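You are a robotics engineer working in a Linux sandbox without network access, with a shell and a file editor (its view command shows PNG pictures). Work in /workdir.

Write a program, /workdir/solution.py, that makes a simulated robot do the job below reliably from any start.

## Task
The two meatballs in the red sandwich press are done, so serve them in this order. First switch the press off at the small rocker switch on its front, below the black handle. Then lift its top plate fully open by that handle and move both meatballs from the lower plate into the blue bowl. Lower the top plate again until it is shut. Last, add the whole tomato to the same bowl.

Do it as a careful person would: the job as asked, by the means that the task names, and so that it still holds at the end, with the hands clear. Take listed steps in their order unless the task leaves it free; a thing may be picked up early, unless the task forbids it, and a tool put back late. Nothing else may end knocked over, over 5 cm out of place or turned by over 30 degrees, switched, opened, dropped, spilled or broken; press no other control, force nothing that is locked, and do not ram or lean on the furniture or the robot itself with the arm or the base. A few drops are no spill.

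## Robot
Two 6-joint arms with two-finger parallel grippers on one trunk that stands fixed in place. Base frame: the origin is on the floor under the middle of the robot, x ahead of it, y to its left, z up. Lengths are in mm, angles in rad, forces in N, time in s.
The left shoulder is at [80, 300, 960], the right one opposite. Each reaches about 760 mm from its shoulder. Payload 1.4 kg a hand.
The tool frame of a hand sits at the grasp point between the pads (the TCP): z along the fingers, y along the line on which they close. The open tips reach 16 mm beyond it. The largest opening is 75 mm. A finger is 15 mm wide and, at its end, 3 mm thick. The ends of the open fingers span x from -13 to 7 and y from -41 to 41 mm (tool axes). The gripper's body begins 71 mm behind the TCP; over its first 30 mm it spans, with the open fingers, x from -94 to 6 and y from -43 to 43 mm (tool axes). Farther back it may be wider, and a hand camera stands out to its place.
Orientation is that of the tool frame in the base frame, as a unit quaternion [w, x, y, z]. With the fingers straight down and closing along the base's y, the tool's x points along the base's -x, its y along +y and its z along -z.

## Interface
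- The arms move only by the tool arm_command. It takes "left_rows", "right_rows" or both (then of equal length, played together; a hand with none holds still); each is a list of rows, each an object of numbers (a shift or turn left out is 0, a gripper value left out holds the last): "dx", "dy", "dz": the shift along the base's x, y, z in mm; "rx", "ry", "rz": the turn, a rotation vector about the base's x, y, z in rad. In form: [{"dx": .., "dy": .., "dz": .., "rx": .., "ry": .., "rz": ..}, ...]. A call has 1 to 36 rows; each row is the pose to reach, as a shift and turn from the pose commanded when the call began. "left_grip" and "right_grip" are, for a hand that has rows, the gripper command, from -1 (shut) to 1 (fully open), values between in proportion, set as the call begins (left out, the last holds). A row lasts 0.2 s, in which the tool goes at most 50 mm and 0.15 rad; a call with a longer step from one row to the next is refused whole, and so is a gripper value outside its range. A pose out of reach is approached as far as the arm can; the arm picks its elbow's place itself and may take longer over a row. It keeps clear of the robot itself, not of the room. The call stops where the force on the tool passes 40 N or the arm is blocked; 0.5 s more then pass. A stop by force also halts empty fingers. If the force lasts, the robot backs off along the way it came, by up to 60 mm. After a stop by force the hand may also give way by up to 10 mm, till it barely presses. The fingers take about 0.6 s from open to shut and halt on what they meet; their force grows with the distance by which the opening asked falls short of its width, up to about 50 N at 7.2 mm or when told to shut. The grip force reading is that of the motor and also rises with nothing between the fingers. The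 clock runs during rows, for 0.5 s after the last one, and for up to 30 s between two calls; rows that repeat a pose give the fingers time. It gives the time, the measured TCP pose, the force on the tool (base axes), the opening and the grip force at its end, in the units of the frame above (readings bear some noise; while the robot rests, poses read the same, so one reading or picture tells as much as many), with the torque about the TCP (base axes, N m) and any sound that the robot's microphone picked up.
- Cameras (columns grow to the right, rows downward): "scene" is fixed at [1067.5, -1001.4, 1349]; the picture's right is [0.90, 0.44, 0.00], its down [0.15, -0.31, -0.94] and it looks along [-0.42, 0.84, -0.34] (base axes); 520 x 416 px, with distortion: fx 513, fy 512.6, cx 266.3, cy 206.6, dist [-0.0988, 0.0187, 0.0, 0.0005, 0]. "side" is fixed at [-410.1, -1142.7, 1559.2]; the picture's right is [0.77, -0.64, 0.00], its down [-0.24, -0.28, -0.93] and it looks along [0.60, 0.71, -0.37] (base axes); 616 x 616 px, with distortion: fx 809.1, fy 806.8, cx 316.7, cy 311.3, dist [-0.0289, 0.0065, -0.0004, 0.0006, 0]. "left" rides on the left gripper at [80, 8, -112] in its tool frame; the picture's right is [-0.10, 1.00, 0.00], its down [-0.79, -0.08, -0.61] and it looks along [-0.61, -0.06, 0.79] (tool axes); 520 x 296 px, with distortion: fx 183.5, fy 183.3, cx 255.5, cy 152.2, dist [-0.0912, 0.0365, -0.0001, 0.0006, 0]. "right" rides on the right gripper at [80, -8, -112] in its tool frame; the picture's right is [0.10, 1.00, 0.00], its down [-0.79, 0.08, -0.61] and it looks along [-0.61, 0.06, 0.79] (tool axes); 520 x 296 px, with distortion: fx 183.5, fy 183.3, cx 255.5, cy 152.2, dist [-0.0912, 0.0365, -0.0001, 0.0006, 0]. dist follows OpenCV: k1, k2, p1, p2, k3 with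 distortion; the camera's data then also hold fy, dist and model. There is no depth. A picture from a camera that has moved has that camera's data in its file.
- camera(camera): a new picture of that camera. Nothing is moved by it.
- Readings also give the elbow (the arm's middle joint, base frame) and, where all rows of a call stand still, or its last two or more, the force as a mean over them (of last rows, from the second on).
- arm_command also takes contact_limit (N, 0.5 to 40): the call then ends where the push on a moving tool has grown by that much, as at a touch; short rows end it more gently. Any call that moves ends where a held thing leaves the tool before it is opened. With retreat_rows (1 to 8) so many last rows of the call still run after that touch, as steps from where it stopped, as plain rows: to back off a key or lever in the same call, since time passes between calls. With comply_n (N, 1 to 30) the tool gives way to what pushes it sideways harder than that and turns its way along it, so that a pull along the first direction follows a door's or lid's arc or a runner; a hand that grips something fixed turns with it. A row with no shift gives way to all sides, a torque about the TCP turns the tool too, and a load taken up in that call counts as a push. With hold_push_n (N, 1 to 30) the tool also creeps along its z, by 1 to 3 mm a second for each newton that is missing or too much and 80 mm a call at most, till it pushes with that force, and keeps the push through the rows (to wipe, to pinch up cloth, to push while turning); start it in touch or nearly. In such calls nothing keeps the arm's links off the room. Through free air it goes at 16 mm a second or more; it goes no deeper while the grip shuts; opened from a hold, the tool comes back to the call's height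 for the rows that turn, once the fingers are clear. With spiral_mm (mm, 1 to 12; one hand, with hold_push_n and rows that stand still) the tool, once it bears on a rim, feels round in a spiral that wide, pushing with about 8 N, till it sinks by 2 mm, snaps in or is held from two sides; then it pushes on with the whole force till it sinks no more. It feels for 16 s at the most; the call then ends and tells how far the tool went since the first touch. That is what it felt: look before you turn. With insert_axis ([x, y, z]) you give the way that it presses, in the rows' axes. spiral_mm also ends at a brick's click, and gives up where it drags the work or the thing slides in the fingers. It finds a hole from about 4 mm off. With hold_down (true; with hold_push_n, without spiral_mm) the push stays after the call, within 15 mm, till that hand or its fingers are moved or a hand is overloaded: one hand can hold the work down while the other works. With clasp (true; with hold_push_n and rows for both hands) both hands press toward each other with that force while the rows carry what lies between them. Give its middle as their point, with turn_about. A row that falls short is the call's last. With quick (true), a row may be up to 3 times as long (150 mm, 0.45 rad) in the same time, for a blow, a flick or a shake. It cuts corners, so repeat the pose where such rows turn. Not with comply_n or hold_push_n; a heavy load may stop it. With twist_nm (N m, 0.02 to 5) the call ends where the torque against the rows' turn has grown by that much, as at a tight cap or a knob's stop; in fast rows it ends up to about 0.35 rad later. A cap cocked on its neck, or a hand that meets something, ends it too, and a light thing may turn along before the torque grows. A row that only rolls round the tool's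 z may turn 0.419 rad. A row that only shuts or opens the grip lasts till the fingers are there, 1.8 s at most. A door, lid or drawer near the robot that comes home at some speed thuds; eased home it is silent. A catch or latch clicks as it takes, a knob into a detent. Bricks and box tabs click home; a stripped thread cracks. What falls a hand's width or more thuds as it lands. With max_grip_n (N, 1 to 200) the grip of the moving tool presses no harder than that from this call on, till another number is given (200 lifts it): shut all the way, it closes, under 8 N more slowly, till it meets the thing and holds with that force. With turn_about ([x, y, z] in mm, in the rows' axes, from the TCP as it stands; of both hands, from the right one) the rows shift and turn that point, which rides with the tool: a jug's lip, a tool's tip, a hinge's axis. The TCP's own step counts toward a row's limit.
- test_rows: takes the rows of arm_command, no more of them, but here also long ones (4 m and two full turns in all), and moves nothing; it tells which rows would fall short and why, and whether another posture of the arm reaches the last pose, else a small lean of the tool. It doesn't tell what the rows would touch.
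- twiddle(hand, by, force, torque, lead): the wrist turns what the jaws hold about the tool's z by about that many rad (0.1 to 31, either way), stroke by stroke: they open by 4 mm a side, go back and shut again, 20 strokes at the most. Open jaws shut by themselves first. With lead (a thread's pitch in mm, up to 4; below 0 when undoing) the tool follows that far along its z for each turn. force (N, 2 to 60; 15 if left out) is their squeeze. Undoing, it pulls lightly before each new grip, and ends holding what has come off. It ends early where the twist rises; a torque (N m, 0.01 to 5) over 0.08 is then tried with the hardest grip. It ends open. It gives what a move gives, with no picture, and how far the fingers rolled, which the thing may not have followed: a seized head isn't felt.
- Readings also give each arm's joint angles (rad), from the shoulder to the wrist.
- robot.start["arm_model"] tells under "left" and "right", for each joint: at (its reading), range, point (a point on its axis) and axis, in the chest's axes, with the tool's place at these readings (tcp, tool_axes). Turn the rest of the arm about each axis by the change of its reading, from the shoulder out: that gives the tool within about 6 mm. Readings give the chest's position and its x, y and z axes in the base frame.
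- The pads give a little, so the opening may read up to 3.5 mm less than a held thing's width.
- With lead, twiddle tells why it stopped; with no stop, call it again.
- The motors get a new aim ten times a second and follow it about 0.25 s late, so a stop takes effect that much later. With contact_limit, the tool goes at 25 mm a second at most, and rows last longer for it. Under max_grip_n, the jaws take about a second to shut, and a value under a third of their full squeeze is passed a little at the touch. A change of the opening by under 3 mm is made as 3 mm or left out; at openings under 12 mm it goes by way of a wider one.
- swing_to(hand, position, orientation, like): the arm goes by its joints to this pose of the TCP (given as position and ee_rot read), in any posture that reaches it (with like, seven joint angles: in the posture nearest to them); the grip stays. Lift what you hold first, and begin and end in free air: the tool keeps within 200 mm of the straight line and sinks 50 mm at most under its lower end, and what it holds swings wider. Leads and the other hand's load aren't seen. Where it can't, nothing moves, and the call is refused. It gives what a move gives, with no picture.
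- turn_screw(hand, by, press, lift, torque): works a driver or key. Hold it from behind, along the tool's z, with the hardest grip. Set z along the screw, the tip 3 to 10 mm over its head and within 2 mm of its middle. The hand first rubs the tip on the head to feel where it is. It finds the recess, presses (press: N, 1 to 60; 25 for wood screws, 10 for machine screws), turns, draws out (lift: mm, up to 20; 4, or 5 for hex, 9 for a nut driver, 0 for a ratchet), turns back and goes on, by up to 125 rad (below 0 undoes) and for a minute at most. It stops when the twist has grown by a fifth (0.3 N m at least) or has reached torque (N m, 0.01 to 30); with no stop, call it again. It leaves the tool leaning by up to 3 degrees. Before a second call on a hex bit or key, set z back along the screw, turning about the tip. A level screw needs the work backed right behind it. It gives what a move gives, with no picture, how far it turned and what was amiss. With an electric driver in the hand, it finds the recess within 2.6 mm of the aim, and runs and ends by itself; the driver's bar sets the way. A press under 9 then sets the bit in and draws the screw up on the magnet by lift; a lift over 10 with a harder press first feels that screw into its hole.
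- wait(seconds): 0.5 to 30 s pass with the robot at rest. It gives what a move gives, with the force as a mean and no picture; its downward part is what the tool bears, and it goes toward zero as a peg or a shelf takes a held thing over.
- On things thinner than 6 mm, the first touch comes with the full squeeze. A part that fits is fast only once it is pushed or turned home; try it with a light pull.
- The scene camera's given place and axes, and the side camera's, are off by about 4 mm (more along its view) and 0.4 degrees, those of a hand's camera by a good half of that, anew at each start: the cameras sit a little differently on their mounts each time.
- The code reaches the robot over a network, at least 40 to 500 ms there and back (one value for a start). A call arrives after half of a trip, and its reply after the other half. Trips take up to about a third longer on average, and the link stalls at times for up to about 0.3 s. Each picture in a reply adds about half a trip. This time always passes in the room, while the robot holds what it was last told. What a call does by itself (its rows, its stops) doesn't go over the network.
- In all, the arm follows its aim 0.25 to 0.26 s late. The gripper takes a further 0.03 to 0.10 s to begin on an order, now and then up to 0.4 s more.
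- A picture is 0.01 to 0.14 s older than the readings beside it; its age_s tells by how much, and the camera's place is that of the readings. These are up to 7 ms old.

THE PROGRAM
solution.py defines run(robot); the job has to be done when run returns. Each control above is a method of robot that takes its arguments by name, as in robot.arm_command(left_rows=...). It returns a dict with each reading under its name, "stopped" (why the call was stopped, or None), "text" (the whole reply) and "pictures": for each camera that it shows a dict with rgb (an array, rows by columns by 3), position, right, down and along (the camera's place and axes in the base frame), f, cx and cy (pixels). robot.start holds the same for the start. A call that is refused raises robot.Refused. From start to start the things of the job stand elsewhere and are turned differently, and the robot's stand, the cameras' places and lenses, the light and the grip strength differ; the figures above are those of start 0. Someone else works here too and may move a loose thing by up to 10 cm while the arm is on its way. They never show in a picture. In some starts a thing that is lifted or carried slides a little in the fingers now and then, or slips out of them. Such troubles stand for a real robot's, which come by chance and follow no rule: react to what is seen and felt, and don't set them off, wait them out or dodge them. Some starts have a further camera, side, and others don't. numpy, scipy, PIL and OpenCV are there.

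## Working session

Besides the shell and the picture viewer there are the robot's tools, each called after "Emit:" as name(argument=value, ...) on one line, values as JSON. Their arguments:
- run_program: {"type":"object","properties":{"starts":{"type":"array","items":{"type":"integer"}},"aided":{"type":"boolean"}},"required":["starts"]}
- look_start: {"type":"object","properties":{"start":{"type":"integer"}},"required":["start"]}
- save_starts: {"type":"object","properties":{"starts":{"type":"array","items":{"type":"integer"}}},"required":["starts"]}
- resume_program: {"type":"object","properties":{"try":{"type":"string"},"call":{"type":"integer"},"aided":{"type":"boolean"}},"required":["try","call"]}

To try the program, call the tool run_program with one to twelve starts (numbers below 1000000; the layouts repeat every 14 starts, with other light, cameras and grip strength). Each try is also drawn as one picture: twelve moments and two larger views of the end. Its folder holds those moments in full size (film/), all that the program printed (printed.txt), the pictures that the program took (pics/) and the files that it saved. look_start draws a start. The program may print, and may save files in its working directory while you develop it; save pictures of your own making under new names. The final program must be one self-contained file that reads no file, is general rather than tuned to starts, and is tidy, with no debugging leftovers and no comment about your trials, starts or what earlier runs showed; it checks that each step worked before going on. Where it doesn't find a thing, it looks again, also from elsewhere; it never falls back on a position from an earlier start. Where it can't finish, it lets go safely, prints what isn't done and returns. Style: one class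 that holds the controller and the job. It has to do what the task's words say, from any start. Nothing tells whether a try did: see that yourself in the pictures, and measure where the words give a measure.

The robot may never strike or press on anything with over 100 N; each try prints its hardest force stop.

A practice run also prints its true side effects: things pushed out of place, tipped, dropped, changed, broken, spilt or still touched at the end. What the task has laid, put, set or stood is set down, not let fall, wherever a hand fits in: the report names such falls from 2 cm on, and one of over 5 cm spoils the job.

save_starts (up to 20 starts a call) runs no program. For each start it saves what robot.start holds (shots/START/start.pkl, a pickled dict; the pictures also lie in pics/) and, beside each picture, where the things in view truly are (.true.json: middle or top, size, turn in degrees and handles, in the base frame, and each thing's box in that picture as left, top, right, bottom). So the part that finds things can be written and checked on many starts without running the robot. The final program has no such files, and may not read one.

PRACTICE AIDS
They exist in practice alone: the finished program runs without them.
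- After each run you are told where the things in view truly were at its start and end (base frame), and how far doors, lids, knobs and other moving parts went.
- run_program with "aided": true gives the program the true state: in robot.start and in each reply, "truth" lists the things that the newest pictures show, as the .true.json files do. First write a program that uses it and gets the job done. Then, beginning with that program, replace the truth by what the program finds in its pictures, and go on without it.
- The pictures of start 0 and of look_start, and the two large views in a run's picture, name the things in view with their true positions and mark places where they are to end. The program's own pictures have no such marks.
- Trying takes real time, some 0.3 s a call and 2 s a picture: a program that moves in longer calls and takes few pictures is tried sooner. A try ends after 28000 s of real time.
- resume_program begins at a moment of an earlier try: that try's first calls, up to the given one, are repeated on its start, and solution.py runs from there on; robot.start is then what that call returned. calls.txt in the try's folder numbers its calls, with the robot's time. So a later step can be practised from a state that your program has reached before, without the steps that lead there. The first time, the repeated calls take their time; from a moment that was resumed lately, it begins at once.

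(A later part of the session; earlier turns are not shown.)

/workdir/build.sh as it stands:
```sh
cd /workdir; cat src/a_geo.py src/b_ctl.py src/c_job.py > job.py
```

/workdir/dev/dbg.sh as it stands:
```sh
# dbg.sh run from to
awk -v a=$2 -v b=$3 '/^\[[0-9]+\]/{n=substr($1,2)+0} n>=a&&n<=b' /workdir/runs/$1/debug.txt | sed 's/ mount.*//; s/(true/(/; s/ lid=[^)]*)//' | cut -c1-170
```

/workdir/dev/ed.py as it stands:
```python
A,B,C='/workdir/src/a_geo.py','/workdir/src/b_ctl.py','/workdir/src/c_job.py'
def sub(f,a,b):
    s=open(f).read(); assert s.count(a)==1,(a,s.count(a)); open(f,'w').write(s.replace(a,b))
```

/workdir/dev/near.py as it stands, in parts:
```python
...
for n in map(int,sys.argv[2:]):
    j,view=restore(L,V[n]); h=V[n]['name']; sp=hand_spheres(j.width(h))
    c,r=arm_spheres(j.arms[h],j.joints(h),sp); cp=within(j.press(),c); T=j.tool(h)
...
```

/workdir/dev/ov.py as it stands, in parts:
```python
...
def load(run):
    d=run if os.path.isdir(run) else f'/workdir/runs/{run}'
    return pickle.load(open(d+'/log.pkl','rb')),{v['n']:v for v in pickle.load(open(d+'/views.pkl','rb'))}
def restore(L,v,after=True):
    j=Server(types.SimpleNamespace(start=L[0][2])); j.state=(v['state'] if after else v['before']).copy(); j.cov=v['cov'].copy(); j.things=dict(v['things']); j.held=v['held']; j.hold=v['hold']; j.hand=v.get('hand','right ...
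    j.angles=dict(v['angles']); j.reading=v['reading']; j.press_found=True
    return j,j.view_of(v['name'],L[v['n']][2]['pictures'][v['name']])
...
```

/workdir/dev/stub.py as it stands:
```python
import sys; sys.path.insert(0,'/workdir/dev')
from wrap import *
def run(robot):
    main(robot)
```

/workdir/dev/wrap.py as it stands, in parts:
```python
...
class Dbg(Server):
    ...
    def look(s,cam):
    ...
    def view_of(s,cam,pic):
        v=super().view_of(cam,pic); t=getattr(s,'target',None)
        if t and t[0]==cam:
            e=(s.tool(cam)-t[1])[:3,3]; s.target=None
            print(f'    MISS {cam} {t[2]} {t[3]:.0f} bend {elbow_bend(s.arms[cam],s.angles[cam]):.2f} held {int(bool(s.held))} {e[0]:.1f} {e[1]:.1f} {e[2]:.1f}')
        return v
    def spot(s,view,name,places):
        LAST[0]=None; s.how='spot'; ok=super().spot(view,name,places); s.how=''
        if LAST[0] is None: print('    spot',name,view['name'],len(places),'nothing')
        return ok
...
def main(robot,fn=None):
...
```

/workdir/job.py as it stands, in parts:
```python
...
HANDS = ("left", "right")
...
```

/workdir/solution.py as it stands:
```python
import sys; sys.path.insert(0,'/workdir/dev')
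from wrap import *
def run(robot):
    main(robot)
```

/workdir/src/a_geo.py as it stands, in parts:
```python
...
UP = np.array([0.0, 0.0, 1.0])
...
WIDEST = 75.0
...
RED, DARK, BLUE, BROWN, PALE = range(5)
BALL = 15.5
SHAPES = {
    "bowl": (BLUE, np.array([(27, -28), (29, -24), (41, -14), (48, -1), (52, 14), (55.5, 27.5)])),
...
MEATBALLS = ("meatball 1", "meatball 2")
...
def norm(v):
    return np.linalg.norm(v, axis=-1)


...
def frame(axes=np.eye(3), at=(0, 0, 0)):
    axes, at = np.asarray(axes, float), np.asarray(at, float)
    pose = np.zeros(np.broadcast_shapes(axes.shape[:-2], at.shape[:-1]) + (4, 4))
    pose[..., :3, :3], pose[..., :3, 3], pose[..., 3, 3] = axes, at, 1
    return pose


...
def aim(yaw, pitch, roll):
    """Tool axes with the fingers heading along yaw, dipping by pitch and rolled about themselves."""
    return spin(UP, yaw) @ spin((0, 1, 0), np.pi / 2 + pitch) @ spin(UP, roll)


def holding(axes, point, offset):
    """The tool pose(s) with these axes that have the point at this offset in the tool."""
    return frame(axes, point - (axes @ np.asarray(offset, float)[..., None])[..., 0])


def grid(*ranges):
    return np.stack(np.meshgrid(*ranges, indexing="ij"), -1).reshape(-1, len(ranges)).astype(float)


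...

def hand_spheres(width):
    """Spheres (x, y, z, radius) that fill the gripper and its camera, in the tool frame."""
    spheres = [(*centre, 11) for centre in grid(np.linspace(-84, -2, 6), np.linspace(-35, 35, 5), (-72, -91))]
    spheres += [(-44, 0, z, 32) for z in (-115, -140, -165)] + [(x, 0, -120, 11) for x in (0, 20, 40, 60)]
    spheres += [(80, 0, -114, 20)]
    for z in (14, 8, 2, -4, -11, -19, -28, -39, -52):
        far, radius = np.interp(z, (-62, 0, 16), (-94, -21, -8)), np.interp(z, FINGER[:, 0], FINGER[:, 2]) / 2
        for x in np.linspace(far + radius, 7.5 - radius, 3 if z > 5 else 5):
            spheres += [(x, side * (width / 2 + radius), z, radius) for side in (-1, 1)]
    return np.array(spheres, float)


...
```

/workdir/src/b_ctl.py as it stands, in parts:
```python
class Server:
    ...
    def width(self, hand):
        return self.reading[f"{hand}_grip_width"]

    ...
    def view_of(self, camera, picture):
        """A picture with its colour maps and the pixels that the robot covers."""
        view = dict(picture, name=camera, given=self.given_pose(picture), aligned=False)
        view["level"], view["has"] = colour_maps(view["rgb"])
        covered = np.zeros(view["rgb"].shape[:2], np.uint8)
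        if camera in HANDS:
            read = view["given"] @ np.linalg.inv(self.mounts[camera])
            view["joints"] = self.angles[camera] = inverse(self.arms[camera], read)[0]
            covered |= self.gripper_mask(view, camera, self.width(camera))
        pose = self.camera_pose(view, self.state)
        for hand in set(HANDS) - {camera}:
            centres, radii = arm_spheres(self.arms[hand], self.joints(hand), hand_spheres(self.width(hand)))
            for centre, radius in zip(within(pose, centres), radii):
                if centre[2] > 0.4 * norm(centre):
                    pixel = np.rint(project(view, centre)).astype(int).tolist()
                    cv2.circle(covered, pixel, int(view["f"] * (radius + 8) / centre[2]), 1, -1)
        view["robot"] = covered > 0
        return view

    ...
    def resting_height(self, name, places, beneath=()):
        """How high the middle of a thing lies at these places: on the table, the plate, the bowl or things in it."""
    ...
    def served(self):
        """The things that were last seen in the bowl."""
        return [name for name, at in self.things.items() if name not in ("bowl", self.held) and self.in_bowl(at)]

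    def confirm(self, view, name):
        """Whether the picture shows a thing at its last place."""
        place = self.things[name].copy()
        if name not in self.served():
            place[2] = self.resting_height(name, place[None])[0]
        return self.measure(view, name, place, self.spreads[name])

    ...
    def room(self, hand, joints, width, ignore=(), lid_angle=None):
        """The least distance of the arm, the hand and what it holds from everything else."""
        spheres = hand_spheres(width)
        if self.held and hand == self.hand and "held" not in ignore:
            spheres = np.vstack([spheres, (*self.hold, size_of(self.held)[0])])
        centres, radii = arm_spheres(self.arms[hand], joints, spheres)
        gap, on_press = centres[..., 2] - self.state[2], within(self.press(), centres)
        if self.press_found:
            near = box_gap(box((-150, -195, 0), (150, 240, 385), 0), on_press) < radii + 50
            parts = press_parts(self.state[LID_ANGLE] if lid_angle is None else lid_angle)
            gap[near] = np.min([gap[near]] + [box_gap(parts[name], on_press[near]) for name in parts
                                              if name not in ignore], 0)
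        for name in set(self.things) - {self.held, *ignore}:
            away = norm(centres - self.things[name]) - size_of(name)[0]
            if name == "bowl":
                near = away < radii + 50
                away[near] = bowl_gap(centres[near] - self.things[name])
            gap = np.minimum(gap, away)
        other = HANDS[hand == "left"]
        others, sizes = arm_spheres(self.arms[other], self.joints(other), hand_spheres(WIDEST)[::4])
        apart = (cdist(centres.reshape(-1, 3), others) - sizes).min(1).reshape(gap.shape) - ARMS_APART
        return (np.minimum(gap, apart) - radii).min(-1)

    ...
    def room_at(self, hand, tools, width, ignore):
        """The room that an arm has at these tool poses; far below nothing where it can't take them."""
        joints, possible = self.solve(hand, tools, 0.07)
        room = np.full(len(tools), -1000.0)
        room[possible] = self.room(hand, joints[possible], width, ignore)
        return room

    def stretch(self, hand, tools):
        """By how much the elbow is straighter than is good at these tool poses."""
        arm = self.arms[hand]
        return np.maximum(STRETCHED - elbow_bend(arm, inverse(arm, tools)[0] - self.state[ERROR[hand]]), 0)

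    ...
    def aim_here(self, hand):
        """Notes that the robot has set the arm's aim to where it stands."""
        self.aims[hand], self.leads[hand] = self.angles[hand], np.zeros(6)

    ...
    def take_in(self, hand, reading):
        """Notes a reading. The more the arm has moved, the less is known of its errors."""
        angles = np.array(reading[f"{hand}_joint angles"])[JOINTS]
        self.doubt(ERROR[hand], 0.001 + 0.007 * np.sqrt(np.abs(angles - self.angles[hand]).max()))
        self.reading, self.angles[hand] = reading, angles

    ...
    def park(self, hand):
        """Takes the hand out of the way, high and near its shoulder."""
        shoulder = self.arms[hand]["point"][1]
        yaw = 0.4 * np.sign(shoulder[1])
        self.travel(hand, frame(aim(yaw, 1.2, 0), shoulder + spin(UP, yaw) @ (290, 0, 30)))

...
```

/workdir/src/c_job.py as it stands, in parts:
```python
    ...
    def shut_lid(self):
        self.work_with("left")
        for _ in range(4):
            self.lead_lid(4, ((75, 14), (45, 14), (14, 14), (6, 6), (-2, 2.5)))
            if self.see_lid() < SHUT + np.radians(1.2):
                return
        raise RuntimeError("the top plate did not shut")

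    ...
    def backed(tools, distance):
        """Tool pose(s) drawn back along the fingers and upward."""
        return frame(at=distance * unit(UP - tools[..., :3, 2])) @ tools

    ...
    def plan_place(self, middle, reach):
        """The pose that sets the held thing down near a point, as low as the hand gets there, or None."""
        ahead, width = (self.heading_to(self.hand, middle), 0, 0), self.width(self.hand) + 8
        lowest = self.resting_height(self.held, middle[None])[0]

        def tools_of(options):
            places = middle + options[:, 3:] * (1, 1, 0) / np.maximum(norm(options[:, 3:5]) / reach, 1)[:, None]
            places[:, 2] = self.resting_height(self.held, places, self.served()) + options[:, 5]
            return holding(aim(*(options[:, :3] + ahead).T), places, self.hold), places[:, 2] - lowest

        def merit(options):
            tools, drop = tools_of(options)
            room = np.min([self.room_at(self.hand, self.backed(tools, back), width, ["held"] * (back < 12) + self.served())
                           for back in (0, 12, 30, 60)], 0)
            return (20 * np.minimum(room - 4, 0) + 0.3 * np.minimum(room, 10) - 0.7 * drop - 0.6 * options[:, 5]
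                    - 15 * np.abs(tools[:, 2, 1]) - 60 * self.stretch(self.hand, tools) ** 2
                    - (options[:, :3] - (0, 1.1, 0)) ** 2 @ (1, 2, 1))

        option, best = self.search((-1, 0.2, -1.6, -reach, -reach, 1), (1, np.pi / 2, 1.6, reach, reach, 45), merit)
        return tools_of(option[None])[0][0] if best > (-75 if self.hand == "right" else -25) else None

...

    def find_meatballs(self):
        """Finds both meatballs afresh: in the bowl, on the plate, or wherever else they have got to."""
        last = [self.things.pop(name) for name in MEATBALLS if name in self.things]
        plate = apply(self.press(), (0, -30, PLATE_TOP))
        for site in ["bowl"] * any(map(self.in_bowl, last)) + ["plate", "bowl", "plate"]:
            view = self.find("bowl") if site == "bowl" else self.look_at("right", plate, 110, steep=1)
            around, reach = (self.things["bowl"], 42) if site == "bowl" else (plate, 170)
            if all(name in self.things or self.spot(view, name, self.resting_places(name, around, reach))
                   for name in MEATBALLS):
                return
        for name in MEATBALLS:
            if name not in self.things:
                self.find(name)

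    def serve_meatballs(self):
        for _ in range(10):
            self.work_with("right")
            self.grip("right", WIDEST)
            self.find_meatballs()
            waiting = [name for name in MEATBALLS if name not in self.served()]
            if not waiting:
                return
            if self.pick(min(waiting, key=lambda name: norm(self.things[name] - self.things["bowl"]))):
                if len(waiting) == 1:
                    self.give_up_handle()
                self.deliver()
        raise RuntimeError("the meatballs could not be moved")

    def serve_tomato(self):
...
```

View /workdir/v/cambox.png

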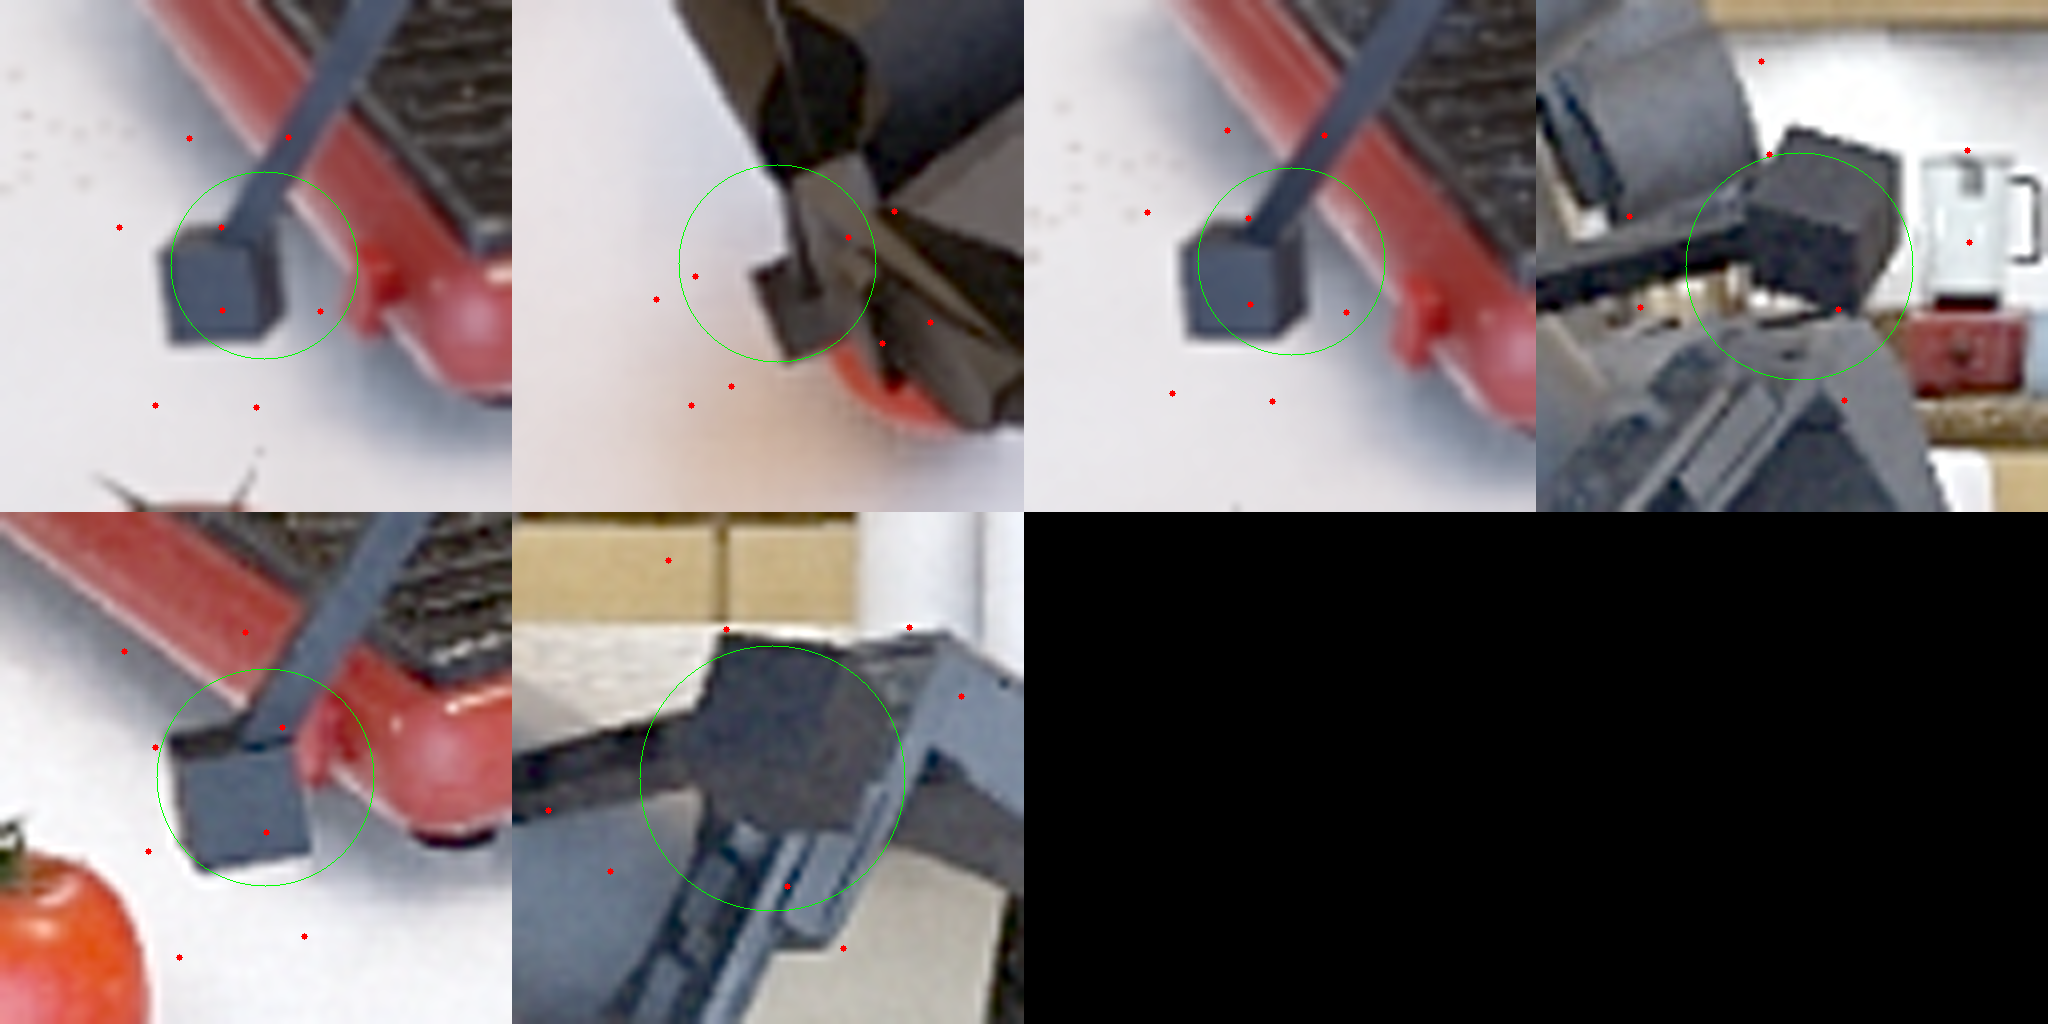

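```bash
cd /workdir/dev; grep -n "hand_spheres" ../src/*.py *.py | cut -c1-150; python3 - <<'E'
from ed import *
sub(A,'''def hand_spheres(width):
    """Spheres (x, y, z, radius) that fill the gripper and its camera, in the tool frame."""
''','''def hand_spheres(hand, width):
    """Spheres (x, y, z, radius) that fill a gripper and its camera, in the tool frame."""
    camera = np.array([86, 8.5 if hand == "left" else -8.5, -120])
''')
sub(A,'''    spheres += [(-44, 0, z, 32) for z in (-115, -140, -165)] + [(x, 0, -120, 11) for x in (0, 20, 40, 60)]
    spheres += [(80, 0, -114, 20)]
''','''    spheres += [(-44, 0, z, 32) for z in (-115, -140, -165)]
    spheres += [(*centre, 11) for centre in np.linspace((0, 0, -120), camera, 5)] + [(*camera, 19)]
''')
sub(B,"hand_spheres(self.width(hand)))","hand_spheres(hand, self.width(hand)))")
sub(B,"spheres = hand_spheres(width)","spheres = hand_spheres(hand, width)")
sub(B,"hand_spheres(WIDEST)[::4]","hand_spheres(other, WIDEST)[::4]")
sub(C,'''        lowest = self.resting_height(self.held, middle[None])[0]

        def tools_of(options):
            places = middle + options[:, 3:] * (1, 1, 0) / np.maximum(norm(options[:, 3:5]) / reach, 1)[:, None]
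            places[:, 2] = self.resting_height(self.held, places, self.served()) + options[:, 5]
            return holding(aim(*(options[:, :3] + ahead).T), places, self.hold), places[:, 2] - lowest

        def merit(options):
            tools, drop = tools_of(options)
            room = np.min([self.room_at(self.hand, self.backed(tools, back), width, ["held"] * (back < 12) + self.served())
                           for back in (0, 12, 30, 60)], 0)
            return (20 * np.minimum(room - 4, 0) + 0.3 * np.minimum(room, 10) - 0.7 * drop - 0.6 * options[:, 5]
                    - 15 * np.abs(tools[:, 2, 1]) - 60 * self.stretch(self.hand, tools) ** 2
                    - (options[:, :3] - (0, 1.1, 0)) ** 2 @ (1, 2, 1))
''','''        lowest, served = self.resting_height(self.held, middle[None])[0], self.served()

        def tools_of(options):
            places = middle + options[:, 3:] * (1, 1, 0) / np.maximum(norm(options[:, 3:5]) / reach, 1)[:, None]
            places[:, 2] = self.resting_height(self.held, places, served) + options[:, 5]
            return holding(aim(*(options[:, :3] + ahead).T), places, self.hold), places

        def merit(options):
            tools, places = tools_of(options)
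            room = np.min([self.room_at(self.hand, self.backed(tools, back), width, ["held"] * (back < 12) + served)
                           for back in (0, 12, 30, 60)], 0)
            piling = sum(np.maximum(20 - norm((places - self.things[other])[:, :2]), 0)
                         for other in served if self.held in MEATBALLS)
            return (20 * np.minimum(room - 4, 0) + 0.3 * np.minimum(room, 10) - 0.7 * (places[:, 2] - lowest) - piling
                    - 0.6 * options[:, 5] - 15 * np.abs(tools[:, 2, 1]) - 60 * self.stretch(self.hand, tools) ** 2
                    - (options[:, :3] - (0, 1.1, 0)) ** 2 @ (1, 2, 1))
''')
sub(C,'''    def find_meatballs(self):
''','''    def spot_pile(self):
        """Notes both meatballs' places if a fixed camera shows one balancing on the other in the bowl."""
        (lower, upper), seen = MEATBALLS, self.things.pop(MEATBALLS[0])
        places = self.things["bowl"] + grid(*[np.arange(-16, 17, 2)] * 2, [0])
        places[:, 2] = self.resting_height(lower, places) + PILE
        piled = any(self.spot(self.look(camera), upper, places) for camera in self.fixed_cameras)
        self.things[lower] = self.things[upper] - PILE * UP if piled else seen
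        return piled

    def find_meatballs(self):
''')
sub(C,'''                   for name in MEATBALLS):
                return
        for name in MEATBALLS:
''','''                   for name in MEATBALLS):
                return
        if MEATBALLS[0] in self.served() and self.spot_pile():
            return
        for name in MEATBALLS:
''')
sub(C,'''            waiting = [name for name in MEATBALLS if name not in self.served()]
''','''            waiting = [name for name in MEATBALLS
                       if name not in self.served() or self.things[name][2] > self.things["bowl"][2] + BALL]
''')
sub(A,"BALL = 15.5\n","BALL, PILE = 15.5, 33.0  # a meatball's radius, and how much higher it lies on top of the other\n")
E
sh ../build.sh; sed -i 's/hand_spheres(j.width/hand_spheres("right",j.width/' *.py; cat > t_pile.py <<'E'
from ov import *
import wrap
L,V=load('028_start40')
j,v=restore(L,V[140]); print(j.things)
for cam,n in (('scene',141),('side',148),('scene',151)):
    j,_=restore(L,V[n]); j.things.pop('meatball 2',None); j.fixed_cameras=[cam]; j.look=lambda c:j.view_of(c,L[n][2]['pictures'][c])
    print(cam,j.spot_pile(),{k:x-j.things['bowl'] for k,x in j.things.items() if 'meat' in k})
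E
python3 t_pile.py
```

```text
../src/a_geo.py:204:def hand_spheres(width):
../src/b_ctl.py:74:            centres, radii = arm_spheres(self.arms[hand], self.joints(hand), hand_spheres(self.width(hand)))
../src/b_ctl.py:334:        spheres = hand_spheres(width)
../src/b_ctl.py:351:        others, sizes = arm_spheres(self.arms[other], self.joints(other), hand_spheres(WIDEST)[::4])
near.py:4:    j,view=restore(L,V[n]); h=V[n]['name']; sp=hand_spheres(j.width(h))
{'bowl': array([ 759.4, -129. ,  765.6]), 'tomato': array([ 516.9, -118.8,  766.7]), 'meatball 1': array([ 768.4, -121.3,  760.6])}
scene True {'meatball 2': array([-3.3, -6.2, 27.9]), 'meatball 1': array([-3.3, -6.2, -5.1])}
side True {'meatball 2': array([-4. , -2.1, 27.8]), 'meatball 1': array([-4. , -2.1, -5.2])}
scene True {'meatball 2': array([-3.6, -6.3, 27.9]), 'meatball 1': array([-3.6, -6.3, -5.1])}
```

```bash
cd /workdir/dev; python3 - <<'E'
from ed import *
sub(C,'''        (lower, upper), seen = MEATBALLS, self.things.pop(MEATBALLS[0])
        places = self.things["bowl"] + grid(*[np.arange(-16, 17, 2)] * 2, [0])
        places[:, 2] = self.resting_height(lower, places) + PILE
        piled = any(self.spot(self.look(camera), upper, places) for camera in self.fixed_cameras)
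        self.things[lower] = self.things[upper] - PILE * UP if piled else seen
        return piled
''','''        (lower, upper), before = MEATBALLS, dict(self.things)
        self.things.pop(lower, None)
        places = self.things["bowl"] + grid(*[np.arange(-16, 17, 2)] * 2, [0])
        places[:, 2] = self.resting_height(lower, places) + PILE
        if any(self.spot(self.look(camera), upper, places) for camera in self.fixed_cameras):
            self.things[lower] = self.things[upper] - PILE * UP
            return True
        self.things = before
        return False
''')
sub(C,"        if MEATBALLS[0] in self.served() and self.spot_pile():\n","        if self.spot_pile():\n")
E
sh ../build.sh; python3 t_pile.py; ls; grep -l "load(" stub*.py; sed -n 128,134p ../runs/028_start40/calls.txt | cut -c1-160
```

```text
{'bowl': array([ 759.4, -129. ,  765.6]), 'tomato': array([ 516.9, -118.8,  766.7]), 'meatball 1': array([ 768.4, -121.3,  760.6])}
scene True {'meatball 2': array([-3.3, -6.2, 27.9]), 'meatball 1': array([-3.3, -6.2, -5.1])}
side True {'meatball 2': array([-4. , -2.1, 27.8]), 'meatball 1': array([-4. , -2.1, -5.2])}
scene True {'meatball 2': array([-3.6, -6.3, 27.9]), 'meatball 1': array([-3.6, -6.3, -5.1])}
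__pycache__
aims.py
ball1.py
balls.py
bl.py
bowl.py
cal.pkl
cal.py
cambox.py
col.py
crop.py
cst.py
dbg.sh
ed.py
err.py
fing.py
fp.py
geo.py
held.py
hts.py
jj.py
jump.py
jump2.py
kin.py
lag.py
lags.py
lay.py
lidplan.py
miss.py
moves.py
near.py
off1.py
ov.py
ovb.py
plc.py
rel.py
rim.py
rimv.py
rock.py
stiff.py
stiff2.py
stub.py
stub_shift.py
summ.py
sw.sh
t1.py
t2.py
t3.py
t4.py
t5.py
t6.py
t7.py
t_pile.py
trk.py
unal.py
vis.py
wrap.py
128 191.0 s camera
129 193.2 s arm_command
130 196.2 s arm_command
131 197.6 s arm_command
132 201.9 s arm_command
133 203.5 s wait
134 203.6 s camera
```

```bash
cd /workdir/dev; cat > stub_pile.py <<'E'
import sys,types; sys.path.insert(0,'/workdir/dev')
from wrap import *
import ov
def run(robot):
    L,V=ov.load('028_start40'); v=V[128]; now=robot.start
    class R:
        start=L[0][2]; Refused=robot.Refused
        def __getattr__(s,n): return getattr(robot,n)
    def fn(j):
        j.state=v['state'].copy(); j.cov=v['cov'].copy(); j.things=dict(v['things']); j.spreads=dict(v['spreads']); j.press_found=True
        j.things['meatball 2']=j.things['bowl']+27*UP
        for h in HANDS: j.take_in(h,now); j.aim_here(h)
        j.serve_meatballs(); j.shut_lid(); j.serve_tomato(); j.park(j.hand); print('done')
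    main(R(),fn)
E
cp stub_pile.py ../solution.py
```

```text
(no output)
```

Emit:
resume_program(try="028_start40", call=131, aided=true)

```text
start 40: the program ran to its end; ended at 328 s after 80 calls; force stops 0; side effects: meatball was let fall 3 cm into its place; picture: runs/029_start40/film.png
truly, at the start (base frame, mm): sandwich press switch middle [580.0, 2.0, 767.0], turned to 7.0 degrees (shut -7.0, open 7.0); sandwich press plate middle [614.0, 160.0, 853.0], turned to 8.3 degrees (shut 0.0, open 100.0); meatball middle [611.0, 79.0, 815.0], turned -119.0 degrees; blue rice bowl middle [766.0, -128.0, 768.0], turned 16.0 degrees; meatball middle [563.0, 164.0, 815.0], turned 39.0 degrees; tomato middle [524.0, -116.0, 766.0], turned -89.0 degrees; sandwich press middle [629.0, 171.0, 774.0], turned -55.0 degrees; sandwich press cord middle [757.0, 331.0, 775.0]
truly, at the end (base frame, mm): sandwich press switch middle [580.0, 2.0, 768.0], turned to -7.0 degrees (shut -7.0, open 7.0); sandwich press plate middle [610.0, 157.0, 833.0], turned to -0.0 degrees (shut 0.0, open 100.0); meatball middle [752.0, -135.0, 761.0], turned -139.0 degrees; blue rice bowl middle [766.0, -128.0, 768.0], turned 17.0 degrees; meatball middle [784.0, -123.0, 761.0], turned 19.0 degrees; tomato middle [760.0, -113.0, 799.0], turned -82.0 degrees; sandwich press middle [629.0, 171.0, 774.0], turned -55.0 degrees
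truly, parts that move: sandwich press switch turns from -7 (shut) to 7 (open) degrees: 7 at the start, -7 to 7 on the way, -7 at the end; sandwich press plate turns from 0 (shut) to 100 (open) degrees: 8.3 at the start, -0 to 100 on the way, -0 at the end
    spot tomato right @press [310.97 -59.91  59.66] err [ 3.19 -4.32  0.66] r-0.1 28 0.90
[80] t=328.3 right n=26 p=[ 361.  -419.  1001.7] F=[ 2.5 -0.3  1.6] w=71.4 f=0.1 
done
 calls 81
```

```bash
cd /workdir/dev; cp stub.py ../solution.py; sed 's/ mount.*//; s/(true/(/; s/ lid=[^)]*)//' ../runs/029_start40/debug.txt | grep -v MISS | cut -c1-150 | head -75
```

```text
[1] t=198.9 right n=3 p=[ 716.4 -141.8  854.5] F=[ 4.2  0.9 -1.8] w=74.9 f=0.0 
[2] t=203.3 right n=19 p=[ 691.4 -166.8 1011.1] F=[ 3.2  0.4 -1.1] w=74.9 f=0.0 
[3] look right [(123, 0.89)] tool@press [ 316.4  -142.92  258.4 ] jump [ 0.86 -0.45  0.69] [-0.08 -0.02 -0.18]
    confirm bowl right @press [325.79 -59.26  25.96] err [ 1.47  0.59 -2.04] r-0.1 37 1.00
    spot meatball 1 right @press [320.17 -45.53  21.28] err [-5.54 14.08  0.28] r+3.2 38 0.79
    spot meatball 2 right 485 nothing
[4] t=206.1 right n=9 p=[ 539.8    5.4 1086.9] F=[8.3 6.7 4.5] w=74.9 f=0.0 
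[5] look right [(212, 0.93)] tool@press [  90.56 -168.28  335.58] jump [-1.53  0.47  0.22] [-0.12 -0.22 -0.04]
    spot meatball 2 right 14798 nothing
[6] t=208.7 right n=8 p=[ 615.5 -139.8  963.1] F=[-12.1  -4.2  -3.1] w=74.9 f=0.1 
[7] look right [(99, 1.0)] tool@press [ 251.77 -192.9   216.16] jump [0.42 0.74 1.74] [ 0.19  0.12 -0.15]
    confirm bowl right @press [325.69 -59.54  26.22] err [ 1.36  0.31 -1.78] r-0.2 32 0.97
    spot meatball 2 right @press [333.27 -33.43  28.26] err [ 7.56 26.18  7.26] r-0.9 21 1.00
[8] t=213.4 right n=19 p=[ 355.2 -416.   989. ] F=[ 2.8  0.  -0.3] w=74.9 f=0.2 
[9] t=217.6 left n=17 p=[ 458.9  267.1 1198.1] F=[-3.   2.2 -4.9] w=74.9 f=0.0 
[10] look left [(303, 0.95)] tool@press [-174.85  -80.9   450.16] jump [-0.31 -2.28  2.14] [ 0.15 -0.69 -0.56]
[11] t=219.3 left n=3 p=[ 459.   267.  1198.9] F=[ 0.1  0.7 -0.5] w=53.8 f=0.1 
[12] t=222.0 left n=10 p=[ 689.4  307.6 1115.3] F=[-7.5  1.1 -1.9] w=53.8 f=0.1 
[13] look left [(101, 0.82)] tool@press [-71.22 138.99 364.56] jump [ 6.45 -1.28 -7.29] [-0.63 -0.29 -0.69]
[14] t=223.8 left n=4 p=[ 713.9  323.8 1115.9] F=[-14.3   2.2  -2.6] w=53.8 f=0.1 
[15] look left [(76, 0.84)] tool@press [-70.78 169.7  364.63] jump [ 0.63 -0.07 -1.31] [-0.19 -0.06  0.05]
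[16] t=225.7 left n=5 p=[ 734.2  332.8 1115.3] F=[-9.2  0.2 -2.3] w=53.8 f=0.1 
[17] t=227.1 left n=3 p=[ 734.6  332.6 1116.1] F=[-8.8  0.6 -2.1] w=29.8 f=0.0 
[18] t=229.1 left n=4 p=[ 735.   332.8 1116.2] F=[-8.6  1.3  0.1] w=21.1 f=17.0 
[19] t=232.3 left n=13 p=[ 627.8  257.1 1114.6] F=[ 4.4 -2.   1.6] w=20.8 f=15.0 
[20] look scene [(308, 0.98)] cpu 0.1
[21] t=236.0 left n=14 p=[ 513.7  178.1 1032.2] F=[ 0.1 -1.2 -0.7] w=20.5 f=11.9 
[22] look scene [(273, 0.95)] cpu 0.2
[23] t=239.7 left n=14 p=[449.  130.3 892.1] F=[ 3.7  1.7 -2.3] w=20.2 f=11.7 
[24] look scene [(165, 1.0)] cpu 0.1
[25] t=242.5 left n=10 p=[441.7 125.2 853.4] F=[ 1.6  2.5 -2.3] w=20.5 f=12.2 
[26] look scene [(201, 1.0)] cpu 0.1
[27] t=247.1 left n=19 p=[438.5 123.4 831.7] F=[-0.2  3.2  6.4] w=20.5 f=11.9 
[28] look scene [(195, 0.91)] cpu 0.1
[29] t=248.8 left n=3 p=[436.5 120.8 829.5] F=[-0.8  1.8  3.6] w=54.4 f=0.1 
[30] t=251.0 left n=8 p=[378.8  90.7 830.8] F=[ 1.5  0.2 -3.1] w=54.4 f=0.1 
[31] t=252.4 left n=3 p=[379.6  89.1 832.8] F=[ 1.6 -0.7 -2.5] w=74.9 f=0.0 
[32] look scene [(220, 0.87)] cpu 0.1
[33] t=256.3 left n=10 p=[315.9 121.5 957.5] F=[ 3.3 -5.1  0.7] w=74.9 f=0.0 
[34] look left [(160, 0.89)] tool@press [-141.88 -282.13  211.34] jump [-4.17  0.95  3.65] [ 1.24 -0.05 -0.35]
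[35] t=259.8 left n=13 p=[353.6 421.8 992.1] F=[-2.2 -0.7 -2.6] w=74.9 f=0.0 
[36] t=265.7 right n=26 p=[ 707.2 -113.   982.8] F=[-5.4 -1.5  0.5] w=74.9 f=0.0 
[37] look right [(59, 0.87)] tool@press [282.65 -98.05 229.33] jump [-1.12  0.77 -0.52] [-0.15 -0.13 -0.01]
    confirm bowl right @press [325.22 -58.75  27.09] err [ 0.9   1.1  -0.91] r-0.1 38 0.88
[38] t=268.3 right n=8 p=[ 572.7 -159.5  983.1] F=[5.6 1.5 0.7] w=74.9 f=0.0 
[39] look right [(144, 0.98)] tool@press [ 241.59 -237.7   233.86] jump [-2.24  0.99  0.16] [0.   0.25 0.11]
    confirm tomato right @press [ 177.19 -251.43   25.75] err [ 2.32 -0.8  -0.25] r-0.2 47 0.98
   search merit 5.0 cpu 2.2
PLAN pick right tomato z [ 23.78   9.52 -96.66] y [-37.18  92.83  -0.  ]
[40] t=271.9 right n=3 p=[ 572.6 -159.7  982.9] F=[5.9 2.8 0.8] w=74.9 f=0.0 
[41] t=275.8 right n=16 p=[ 513.  -115.7  849.8] F=[-9.9 -4.4 -0.8] w=74.9 f=0.2 
[42] look scene [(146, 0.99)] cpu 0.1
[43] look side [(82, 0.98)] cpu 0.1
[44] look right [(93, 0.94)] tool@press [ 173.77 -263.99  107.18] jump [1.65 0.64 0.86] [ 0.26 -0.18 -0.43]
    confirm tomato right @press [ 175.16 -252.29   24.28] err [ 0.29 -1.66 -1.72] r-0.1 46 0.96
[45] t=278.2 right n=5 p=[ 515.1 -114.2  808.3] F=[1.7 0.  2.2] w=74.9 f=0.0 
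[46] look right [(47, 1.0)] tool@press [ 173.57 -261.78   65.41] jump [0.09 0.28 0.64] [ 0.03 -0.16 -0.05]
    confirm tomato right @press [ 174.99 -252.85   24.2 ] err [ 0.12 -2.22 -1.8 ] r-0.2 46 0.96
[47] t=279.8 right n=4 p=[ 515.4 -113.1  781.8] F=[0.  0.  1.5] w=74.9 f=0.0 
[48] look right [(53, 1.0)] tool@press [ 171.94 -261.47   39.56] jump [-0.85  0.16  1.36] [ 0.07 -0.11  0.08]
    confirm tomato right @press [ 174.66 -253.     24.4 ] err [-0.21 -2.37 -1.6 ] r-0.2 33 0.82
[49] t=281.4 right n=4 p=[ 523.5 -110.9  770.6] F=[-3.  -0.9  2.8] w=74.9 f=0.1 
[50] look right [(48, 0.92)] tool@press [ 173.43 -253.65   28.72] jump [-1.4  -0.38  0.28] [-0.09  0.01  0.14]
    confirm tomato right @press [ 174.08 -253.34   24.3 ] err [-0.79 -2.71 -1.7 ] r-0.1 32 0.91
[51] t=282.9 right n=3 p=[ 517.6 -113.5  764.7] F=[-0.7 -0.2  0.9] w=74.9 f=0.1 
[52] look right [(46, 0.96)] tool@press [ 170.49 -261.49   23.59] jump [-1.84 -0.95  1.13] [-0.13 -0.08  0.06]
    confirm tomato right @press [ 172.91 -253.64   24.53] err [-1.96 -3.01 -1.47] r+0.0 24 0.67
[53] t=284.2 right n=2 p=[ 522.2 -111.6  766.3] F=[-11.   -3.7   1.1] w=74.9 f=0.1 
[54] t=287.2 right n=8 p=[ 523.2 -112.   766.6] F=[-3.8  0.2  0.1] w=61.4 f=4.7 
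[55] t=289.5 right n=8 p=[ 510.3 -117.1  829. ] F=[ 8.8  3.7 -3.1] w=61.4 f=4.8 
[56] look right [(67, 0.91)] tool@press [ 170.46 -269.41   87.08] jump [ 1.15  0.25 -0.37] [ 0.08 -0.09 -0.26]
    held [-2.73  0.    1.73] -> [-2.58  0.    2.13] (np.int64(17), np.float64(0.7083333333333334))
   search merit -20.0 cpu 1.2
PLAN place z [ 85.04  20.67 -48.39] y [-23.61  97.17   0.01] at [-10.46  -2.58  31.97] hold [-2.58  0.    2.13]
[57] t=293.8 right n=11 p=[ 725.9 -135.   864. ] F=[-7.9 -2.   1.9] w=61.4 f=4.9 
```

```bash
cd /workdir/dev; python3 - <<'E'
from ed import *
sub(C,'''    def spot_pile(self):
        """Notes both meatballs' places if a fixed camera shows one balancing on the other in the bowl."""
''','''    def spot_pile(self, view):
        """Notes both meatballs' places if this picture and a fixed camera show one on the other in the bowl."""
''')
sub(C,'''        if any(self.spot(self.look(camera), upper, places) for camera in self.fixed_cameras):
''','''        if self.spot(view, upper, places) and any(self.confirm(self.look(name), upper) for name in self.fixed_cameras):
''')
sub(C,'''        if self.spot_pile():
            return
        for name in MEATBALLS:
''','''            if site == "bowl" and sum(map(self.in_bowl, last)) == 2 and self.spot_pile(view):
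                return
        for name in MEATBALLS:
''')
E
sh ../build.sh; cp stub_pile.py ../solution.py
```

```text
(no output)
```

Emit:
resume_program(try="028_start40", call=131, aided=true)

```text
start 40: the program ran to its end; ended at 373 s after 109 calls; force stops 0; side effects: meatball was let fall 3 cm into its place; meatball was let fall 3 cm into its place; picture: runs/030_start40/film.png
truly, at the start (base frame, mm): sandwich press switch middle [580.0, 2.0, 767.0], turned to 7.0 degrees (shut -7.0, open 7.0); sandwich press plate middle [614.0, 160.0, 853.0], turned to 8.3 degrees (shut 0.0, open 100.0); meatball middle [611.0, 79.0, 815.0], turned -119.0 degrees; blue rice bowl middle [766.0, -128.0, 768.0], turned 16.0 degrees; meatball middle [563.0, 164.0, 815.0], turned 39.0 degrees; tomato middle [524.0, -116.0, 766.0], turned -89.0 degrees; sandwich press middle [629.0, 171.0, 774.0], turned -55.0 degrees; sandwich press cord middle [757.0, 331.0, 775.0]
truly, at the end (base frame, mm): sandwich press switch middle [580.0, 2.0, 768.0], turned to -7.0 degrees (shut -7.0, open 7.0); sandwich press plate middle [610.0, 157.0, 833.0], turned to -0.0 degrees (shut 0.0, open 100.0); meatball middle [759.0, -144.0, 761.0], turned -128.0 degrees; blue rice bowl middle [766.0, -128.0, 768.0], turned 16.0 degrees; meatball middle [769.0, -113.0, 760.0], turned 24.0 degrees; tomato middle [782.0, -129.0, 804.0], turned -101.0 degrees; sandwich press middle [629.0, 171.0, 774.0], turned -55.0 degrees
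truly, parts that move: sandwich press switch turns from -7 (shut) to 7 (open) degrees: 7 at the start, -7 to 7 on the way, -7 at the end; sandwich press plate turns from 0 (shut) to 100 (open) degrees: 8.3 at the start, -0 to 100 on the way, -0 at the end
    confirm tomato right @press [331.38 -52.5   68.43] err [-2.13 -5.76  4.43] r+0.1 33 1.00
[109] t=373.2 right n=23 p=[ 357.9 -418.5 1001.5] F=[ 3.6 -1.1  2.1] w=72.3 f=0.0 
done
 calls 110
```

```bash
cd /workdir/dev; cp stub.py ../solution.py; d=$(ls -d ../runs/*_start40 | tail -1); echo $d; sed 's/ mount.*//; s/(true/(/; s/ lid=[^)]*)//' $d/debug.txt | grep -v MISS | cut -c1-150 | head -80
```

```text
../runs/030_start40
[1] t=198.9 right n=3 p=[ 716.4 -141.8  854.5] F=[ 4.2  0.9 -1.8] w=74.9 f=0.0 
[2] t=203.3 right n=19 p=[ 690.4 -166.6 1009. ] F=[12.5  2.2  1.2] w=74.9 f=0.0 
[3] look right [(123, 0.89)] tool@press [ 315.59 -144.01  257.56] jump [ 1.11 -0.83  0.59] [-0.1  -0.02 -0.19]
    confirm bowl right @press [326.04 -59.3   25.89] err [ 1.71  0.55 -2.11] r-0.1 37 1.00
    spot meatball 1 right @press [320.31 -45.57  21.17] err [-5.41 14.04  0.17] r+3.4 39 0.81
    spot meatball 2 right 485 nothing
    spot meatball 2 right @press [328.45 -64.11  53.77] err [ 4.7  -3.44 -1.23] r+1.7 39 0.81
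[4] look scene [(328, 0.97)] cpu 0.1
    confirm meatball 2 scene @press [328.61 -64.17  53.59] err [ 4.85 -3.5  -1.41] r+0.1 38 0.79
   search merit 3.8 cpu 1.1
PLAN pick right meatball 2 z [ 84.96  20.59 -48.55] y [-23.55  97.19   0.  ]
[5] t=206.4 right n=3 p=[ 690.  -166.6 1009.7] F=[-1.1  0.7 -2.4] w=51.8 f=0.0 
[6] t=210.9 right n=19 p=[ 720.9 -140.   887.6] F=[2.9 0.7 0.9] w=51.8 f=0.1 
[7] look scene [(259, 0.95)] cpu 0.1
[8] look side [(143, 0.69)] cpu 0.1
[9] look right [(148, 0.82)] tool@press [ 312.68 -103.87  135.13] jump [-0.19  1.29  2.46] [ 0.24 -0.01 -0.12]
    confirm meatball 2 right @press [325.44 -63.43  53.43] err [ 1.69 -2.76 -1.57] r+0.5 27 0.73
[10] t=213.3 right n=5 p=[ 737.5 -136.3  849.7] F=[-11.8  -2.6   1.2] w=51.8 f=0.1 
[11] look right [(118, 0.87)] tool@press [317.82 -87.94  97.38] jump [-1.35  0.77  0.51] [-0.1  -0.06  0.1 ]
    confirm meatball 2 right @press [326.58 -62.28  55.5 ] err [ 2.83 -1.61  0.5 ] r-0.8 31 0.76
[12] t=215.2 right n=5 p=[ 751.9 -131.9  828.1] F=[2.  1.4 0.7] w=51.8 f=0.0 
[13] t=216.8 right n=0 p=[ 751.8 -131.5  827.8] F=[-3.7 -0.8  1. ] w=51.8 f=0.1 
[14] look right [(90, 0.9)] tool@press [321.28 -74.16  73.99] jump [-0.59  0.59 -0.24] [0.04 0.07 0.11]
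    confirm meatball 2 right @press [326.95 -61.88  55.31] err [ 3.19 -1.21  0.31] r-1.1 24 0.86
[15] t=219.1 right n=7 p=[ 759.5 -130.   811.6] F=[-10.4  -2.5   2.3] w=51.8 f=0.0 
[16] t=220.7 right n=0 p=[ 759.5 -130.1  811.7] F=[-9.3 -2.2  1.8] w=51.8 f=0.0 
[17] look right [(74, 0.85)] tool@press [324.35 -66.74  57.28] jump [0.16 0.48 0.73] [0.1  0.08 0.04]
    confirm meatball 2 right FAILED r-0.6 10 0.34
[18] t=224.6 right n=8 p=[ 758.8 -130.2  807.8] F=[-3.1 -0.3  0.4] w=31.4 f=7.1 
[19] t=227.6 right n=12 p=[ 720.  -139.5  855.6] F=[ 8.9  2.3 -2.2] w=31.4 f=7.1 
[20] look right [(141, 0.84)] tool@press [ 310.01 -103.62  101.87] jump [0.37 0.21 0.79] [-0.04 -0.14 -0.11]
    held [-0.89 -0.    5.74] -> [-1.79  0.    5.01] (np.int64(22), np.float64(1.0))
   search merit -23.2 cpu 1.4
PLAN place z [ 85.2   27.09 -44.8 ] y [-25.45  96.21   9.77] at [ 3.37 13.84 20.11] hold [-1.79  0.    5.01]
[21] t=230.6 right n=3 p=[ 734.8 -125.3  862.2] F=[-13.6  -2.3   2.4] w=31.4 f=6.7 
[22] look scene [(252, 0.94)] cpu 0.1
[23] look side [(166, 0.76)] cpu 0.1
[24] look right [(158, 0.87)] tool@press [306.3  -82.46 108.93] jump [-1.2   0.68  1.57] [ 0.05 -0.07 -0.12]
    held [-1.79  0.    5.01] -> [-1.15  0.    5.49] (np.int64(21), np.float64(0.9545454545454546))
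    confirm bowl right @press [326.38 -57.45  26.82] err [ 2.05  2.4  -1.18] r-0.2 20 0.69
[25] t=233.6 right n=8 p=[ 753.6 -117.3  828.8] F=[-9.1 -2.8  1.1] w=31.4 f=7.4 
[26] look right [(133, 0.9)] tool@press [312.41 -64.14  73.83] jump [ 1.65 -0.65 -0.15] [-0.    0.06 -0.24]
    held [-1.15  0.    5.49] -> [-2.67 -0.    4.68] (np.int64(20), np.float64(0.8333333333333334))
    confirm bowl right @press [326.5  -56.53  25.71] err [ 2.17  3.32 -2.29] r-0.1 24 0.86
[27] t=236.3 right n=9 p=[ 762.  -114.   810.8] F=[-9.5 -2.1  2.5] w=31.4 f=6.9 
[28] t=237.9 right n=0 p=[ 762.1 -114.   810.8] F=[-9.8 -3.3  1. ] w=31.4 f=7.2 
[29] look right [(110, 0.89)] tool@press [314.15 -56.08  55.95] jump [0.3  0.23 0.89] [ 0.09  0.03 -0.13]
    held [-2.67 -0.    4.68] -> [-2.67 -0.    4.68] (np.int64(5), np.float64(0.45454545454545453))
    confirm bowl right @press [324.85 -56.86  25.95] err [ 0.52  2.99 -2.05] r+0.1 23 0.85
[30] t=239.8 right n=5 p=[ 766.6 -110.5  802.1] F=[-15.4  -4.1   3.3] w=31.4 f=7.5 
[31] t=241.3 right n=0 p=[ 766.7 -110.5  802.4] F=[-10.   -3.7   1.3] w=31.4 f=7.1 
[32] look right [(99, 0.88)] tool@press [313.36 -50.05  47.73] jump [-1.49  0.76  0.66] [0.01 0.06 0.14]
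    held [-2.67 -0.    4.68] -> [-2.67 -0.    4.68] (np.int64(0), np.float64(0.0))
    confirm bowl right @press [323.89 -56.36  25.72] err [-0.43  3.49 -2.28] r+0.0 23 0.96
[33] t=243.0 right n=3 p=[ 766.6 -110.6  802.2] F=[-10.9  -3.    1.8] w=41.6 f=0.1 
[34] t=246.8 right n=16 p=[ 728.  -122.3  847.4] F=[ 9.2  1.1 -2.4] w=41.6 f=0.1 
[35] t=248.2 right n=3 p=[ 728.1 -121.8  847.4] F=[ 6.6  1.8 -1.7] w=74.6 f=0.0 
[36] t=253.1 right n=21 p=[ 673.  -146.2 1007.5] F=[6.5 2.6 1.2] w=74.6 f=0.0 
[37] look right [(168, 0.88)] tool@press [ 292.31 -145.34  253.41] jump [ 2.08 -1.76  0.11] [-0.16 -0.09  0.01]
    confirm bowl right @press [324.71 -57.6   25.23] err [ 1.2   1.68 -2.77] r-0.1 37 1.00
    spot meatball 1 right @press [332.21 -67.63  20.37] err [-0.96  5.74 -0.63] r+0.8 29 0.60
    spot meatball 2 right @press [312.12 -50.6   20.19] err [-0.82 -2.39  0.19] r+0.5 28 0.97
[38] t=259.3 right n=26 p=[ 356.7 -417.7  998.5] F=[ 5.3 -1.8  3.1] w=74.6 f=0.1 
[39] t=263.5 left n=17 p=[ 481.1  382.8 1211. ] F=[-4.1 -0.6 -4.8] w=74.9 f=0.0 
[40] look left [(244, 0.75)] tool@press [-257.53    0.01  464.45] jump [-0.84 -1.24  2.79] [ 0.15 -0.69 -0.18]
[41] t=265.2 left n=3 p=[ 481.3  382.7 1211. ] F=[-1.6  0.7 -1.3] w=53.8 f=0.1 
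[42] t=268.5 left n=13 p=[ 691.3  301.9 1118.1] F=[ 2.1 -1.2  3. ] w=53.8 f=0.0 
[43] look left [(95, 0.79)] tool@press [-65.91 138.55 367.33] jump [ 8.58 -3.99 -5.19] [-0.4  -0.49 -0.81]
[44] t=270.2 left n=4 p=[ 715.5  322.  1117.4] F=[-10.5   1.6  -1.7] w=53.8 f=0.1 
[45] look left [(78, 0.84)] tool@press [-69.3  169.85 365.87] jump [ 0.58 -0.7   0.39] [ 0.01 -0.19 -0.1 ]
[46] t=272.1 left n=5 p=[ 732.4  333.3 1115.7] F=[-9.2  0.1 -1.4] w=53.8 f=0.1 
[47] t=273.5 left n=3 p=[ 732.9  333.4 1115.9] F=[-8.7  1.4 -1.2] w=29.8 f=0.0 
[48] t=275.5 left n=4 p=[ 733.1  333.6 1116.4] F=[-4.2 -0.1 -0.2] w=21.4 f=15.9 
[49] t=278.8 left n=13 p=[ 625.3  257.  1115.1] F=[ 5.8 -1.7  0.2] w=21.4 f=14.5 
[50] look scene [(307, 0.97)] cpu 0.1
[51] t=282.4 left n=14 p=[ 510.2  177.8 1031.4] F=[ 1.1 -1.3 -1.1] w=20.8 f=12.2 
[52] look scene [(271, 0.93)] cpu 0.2
[53] t=286.1 left n=14 p=[447.  131.3 891.3] F=[ 4.9  0.6 -1.5] w=20.2 f=18.2 
[54] look scene [(164, 1.0)] cpu 0.1
[55] t=288.9 left n=10 p=[440.7 125.9 854.7] F=[ 4.2  3.3 -0.8] w=20.5 f=18.8 
```

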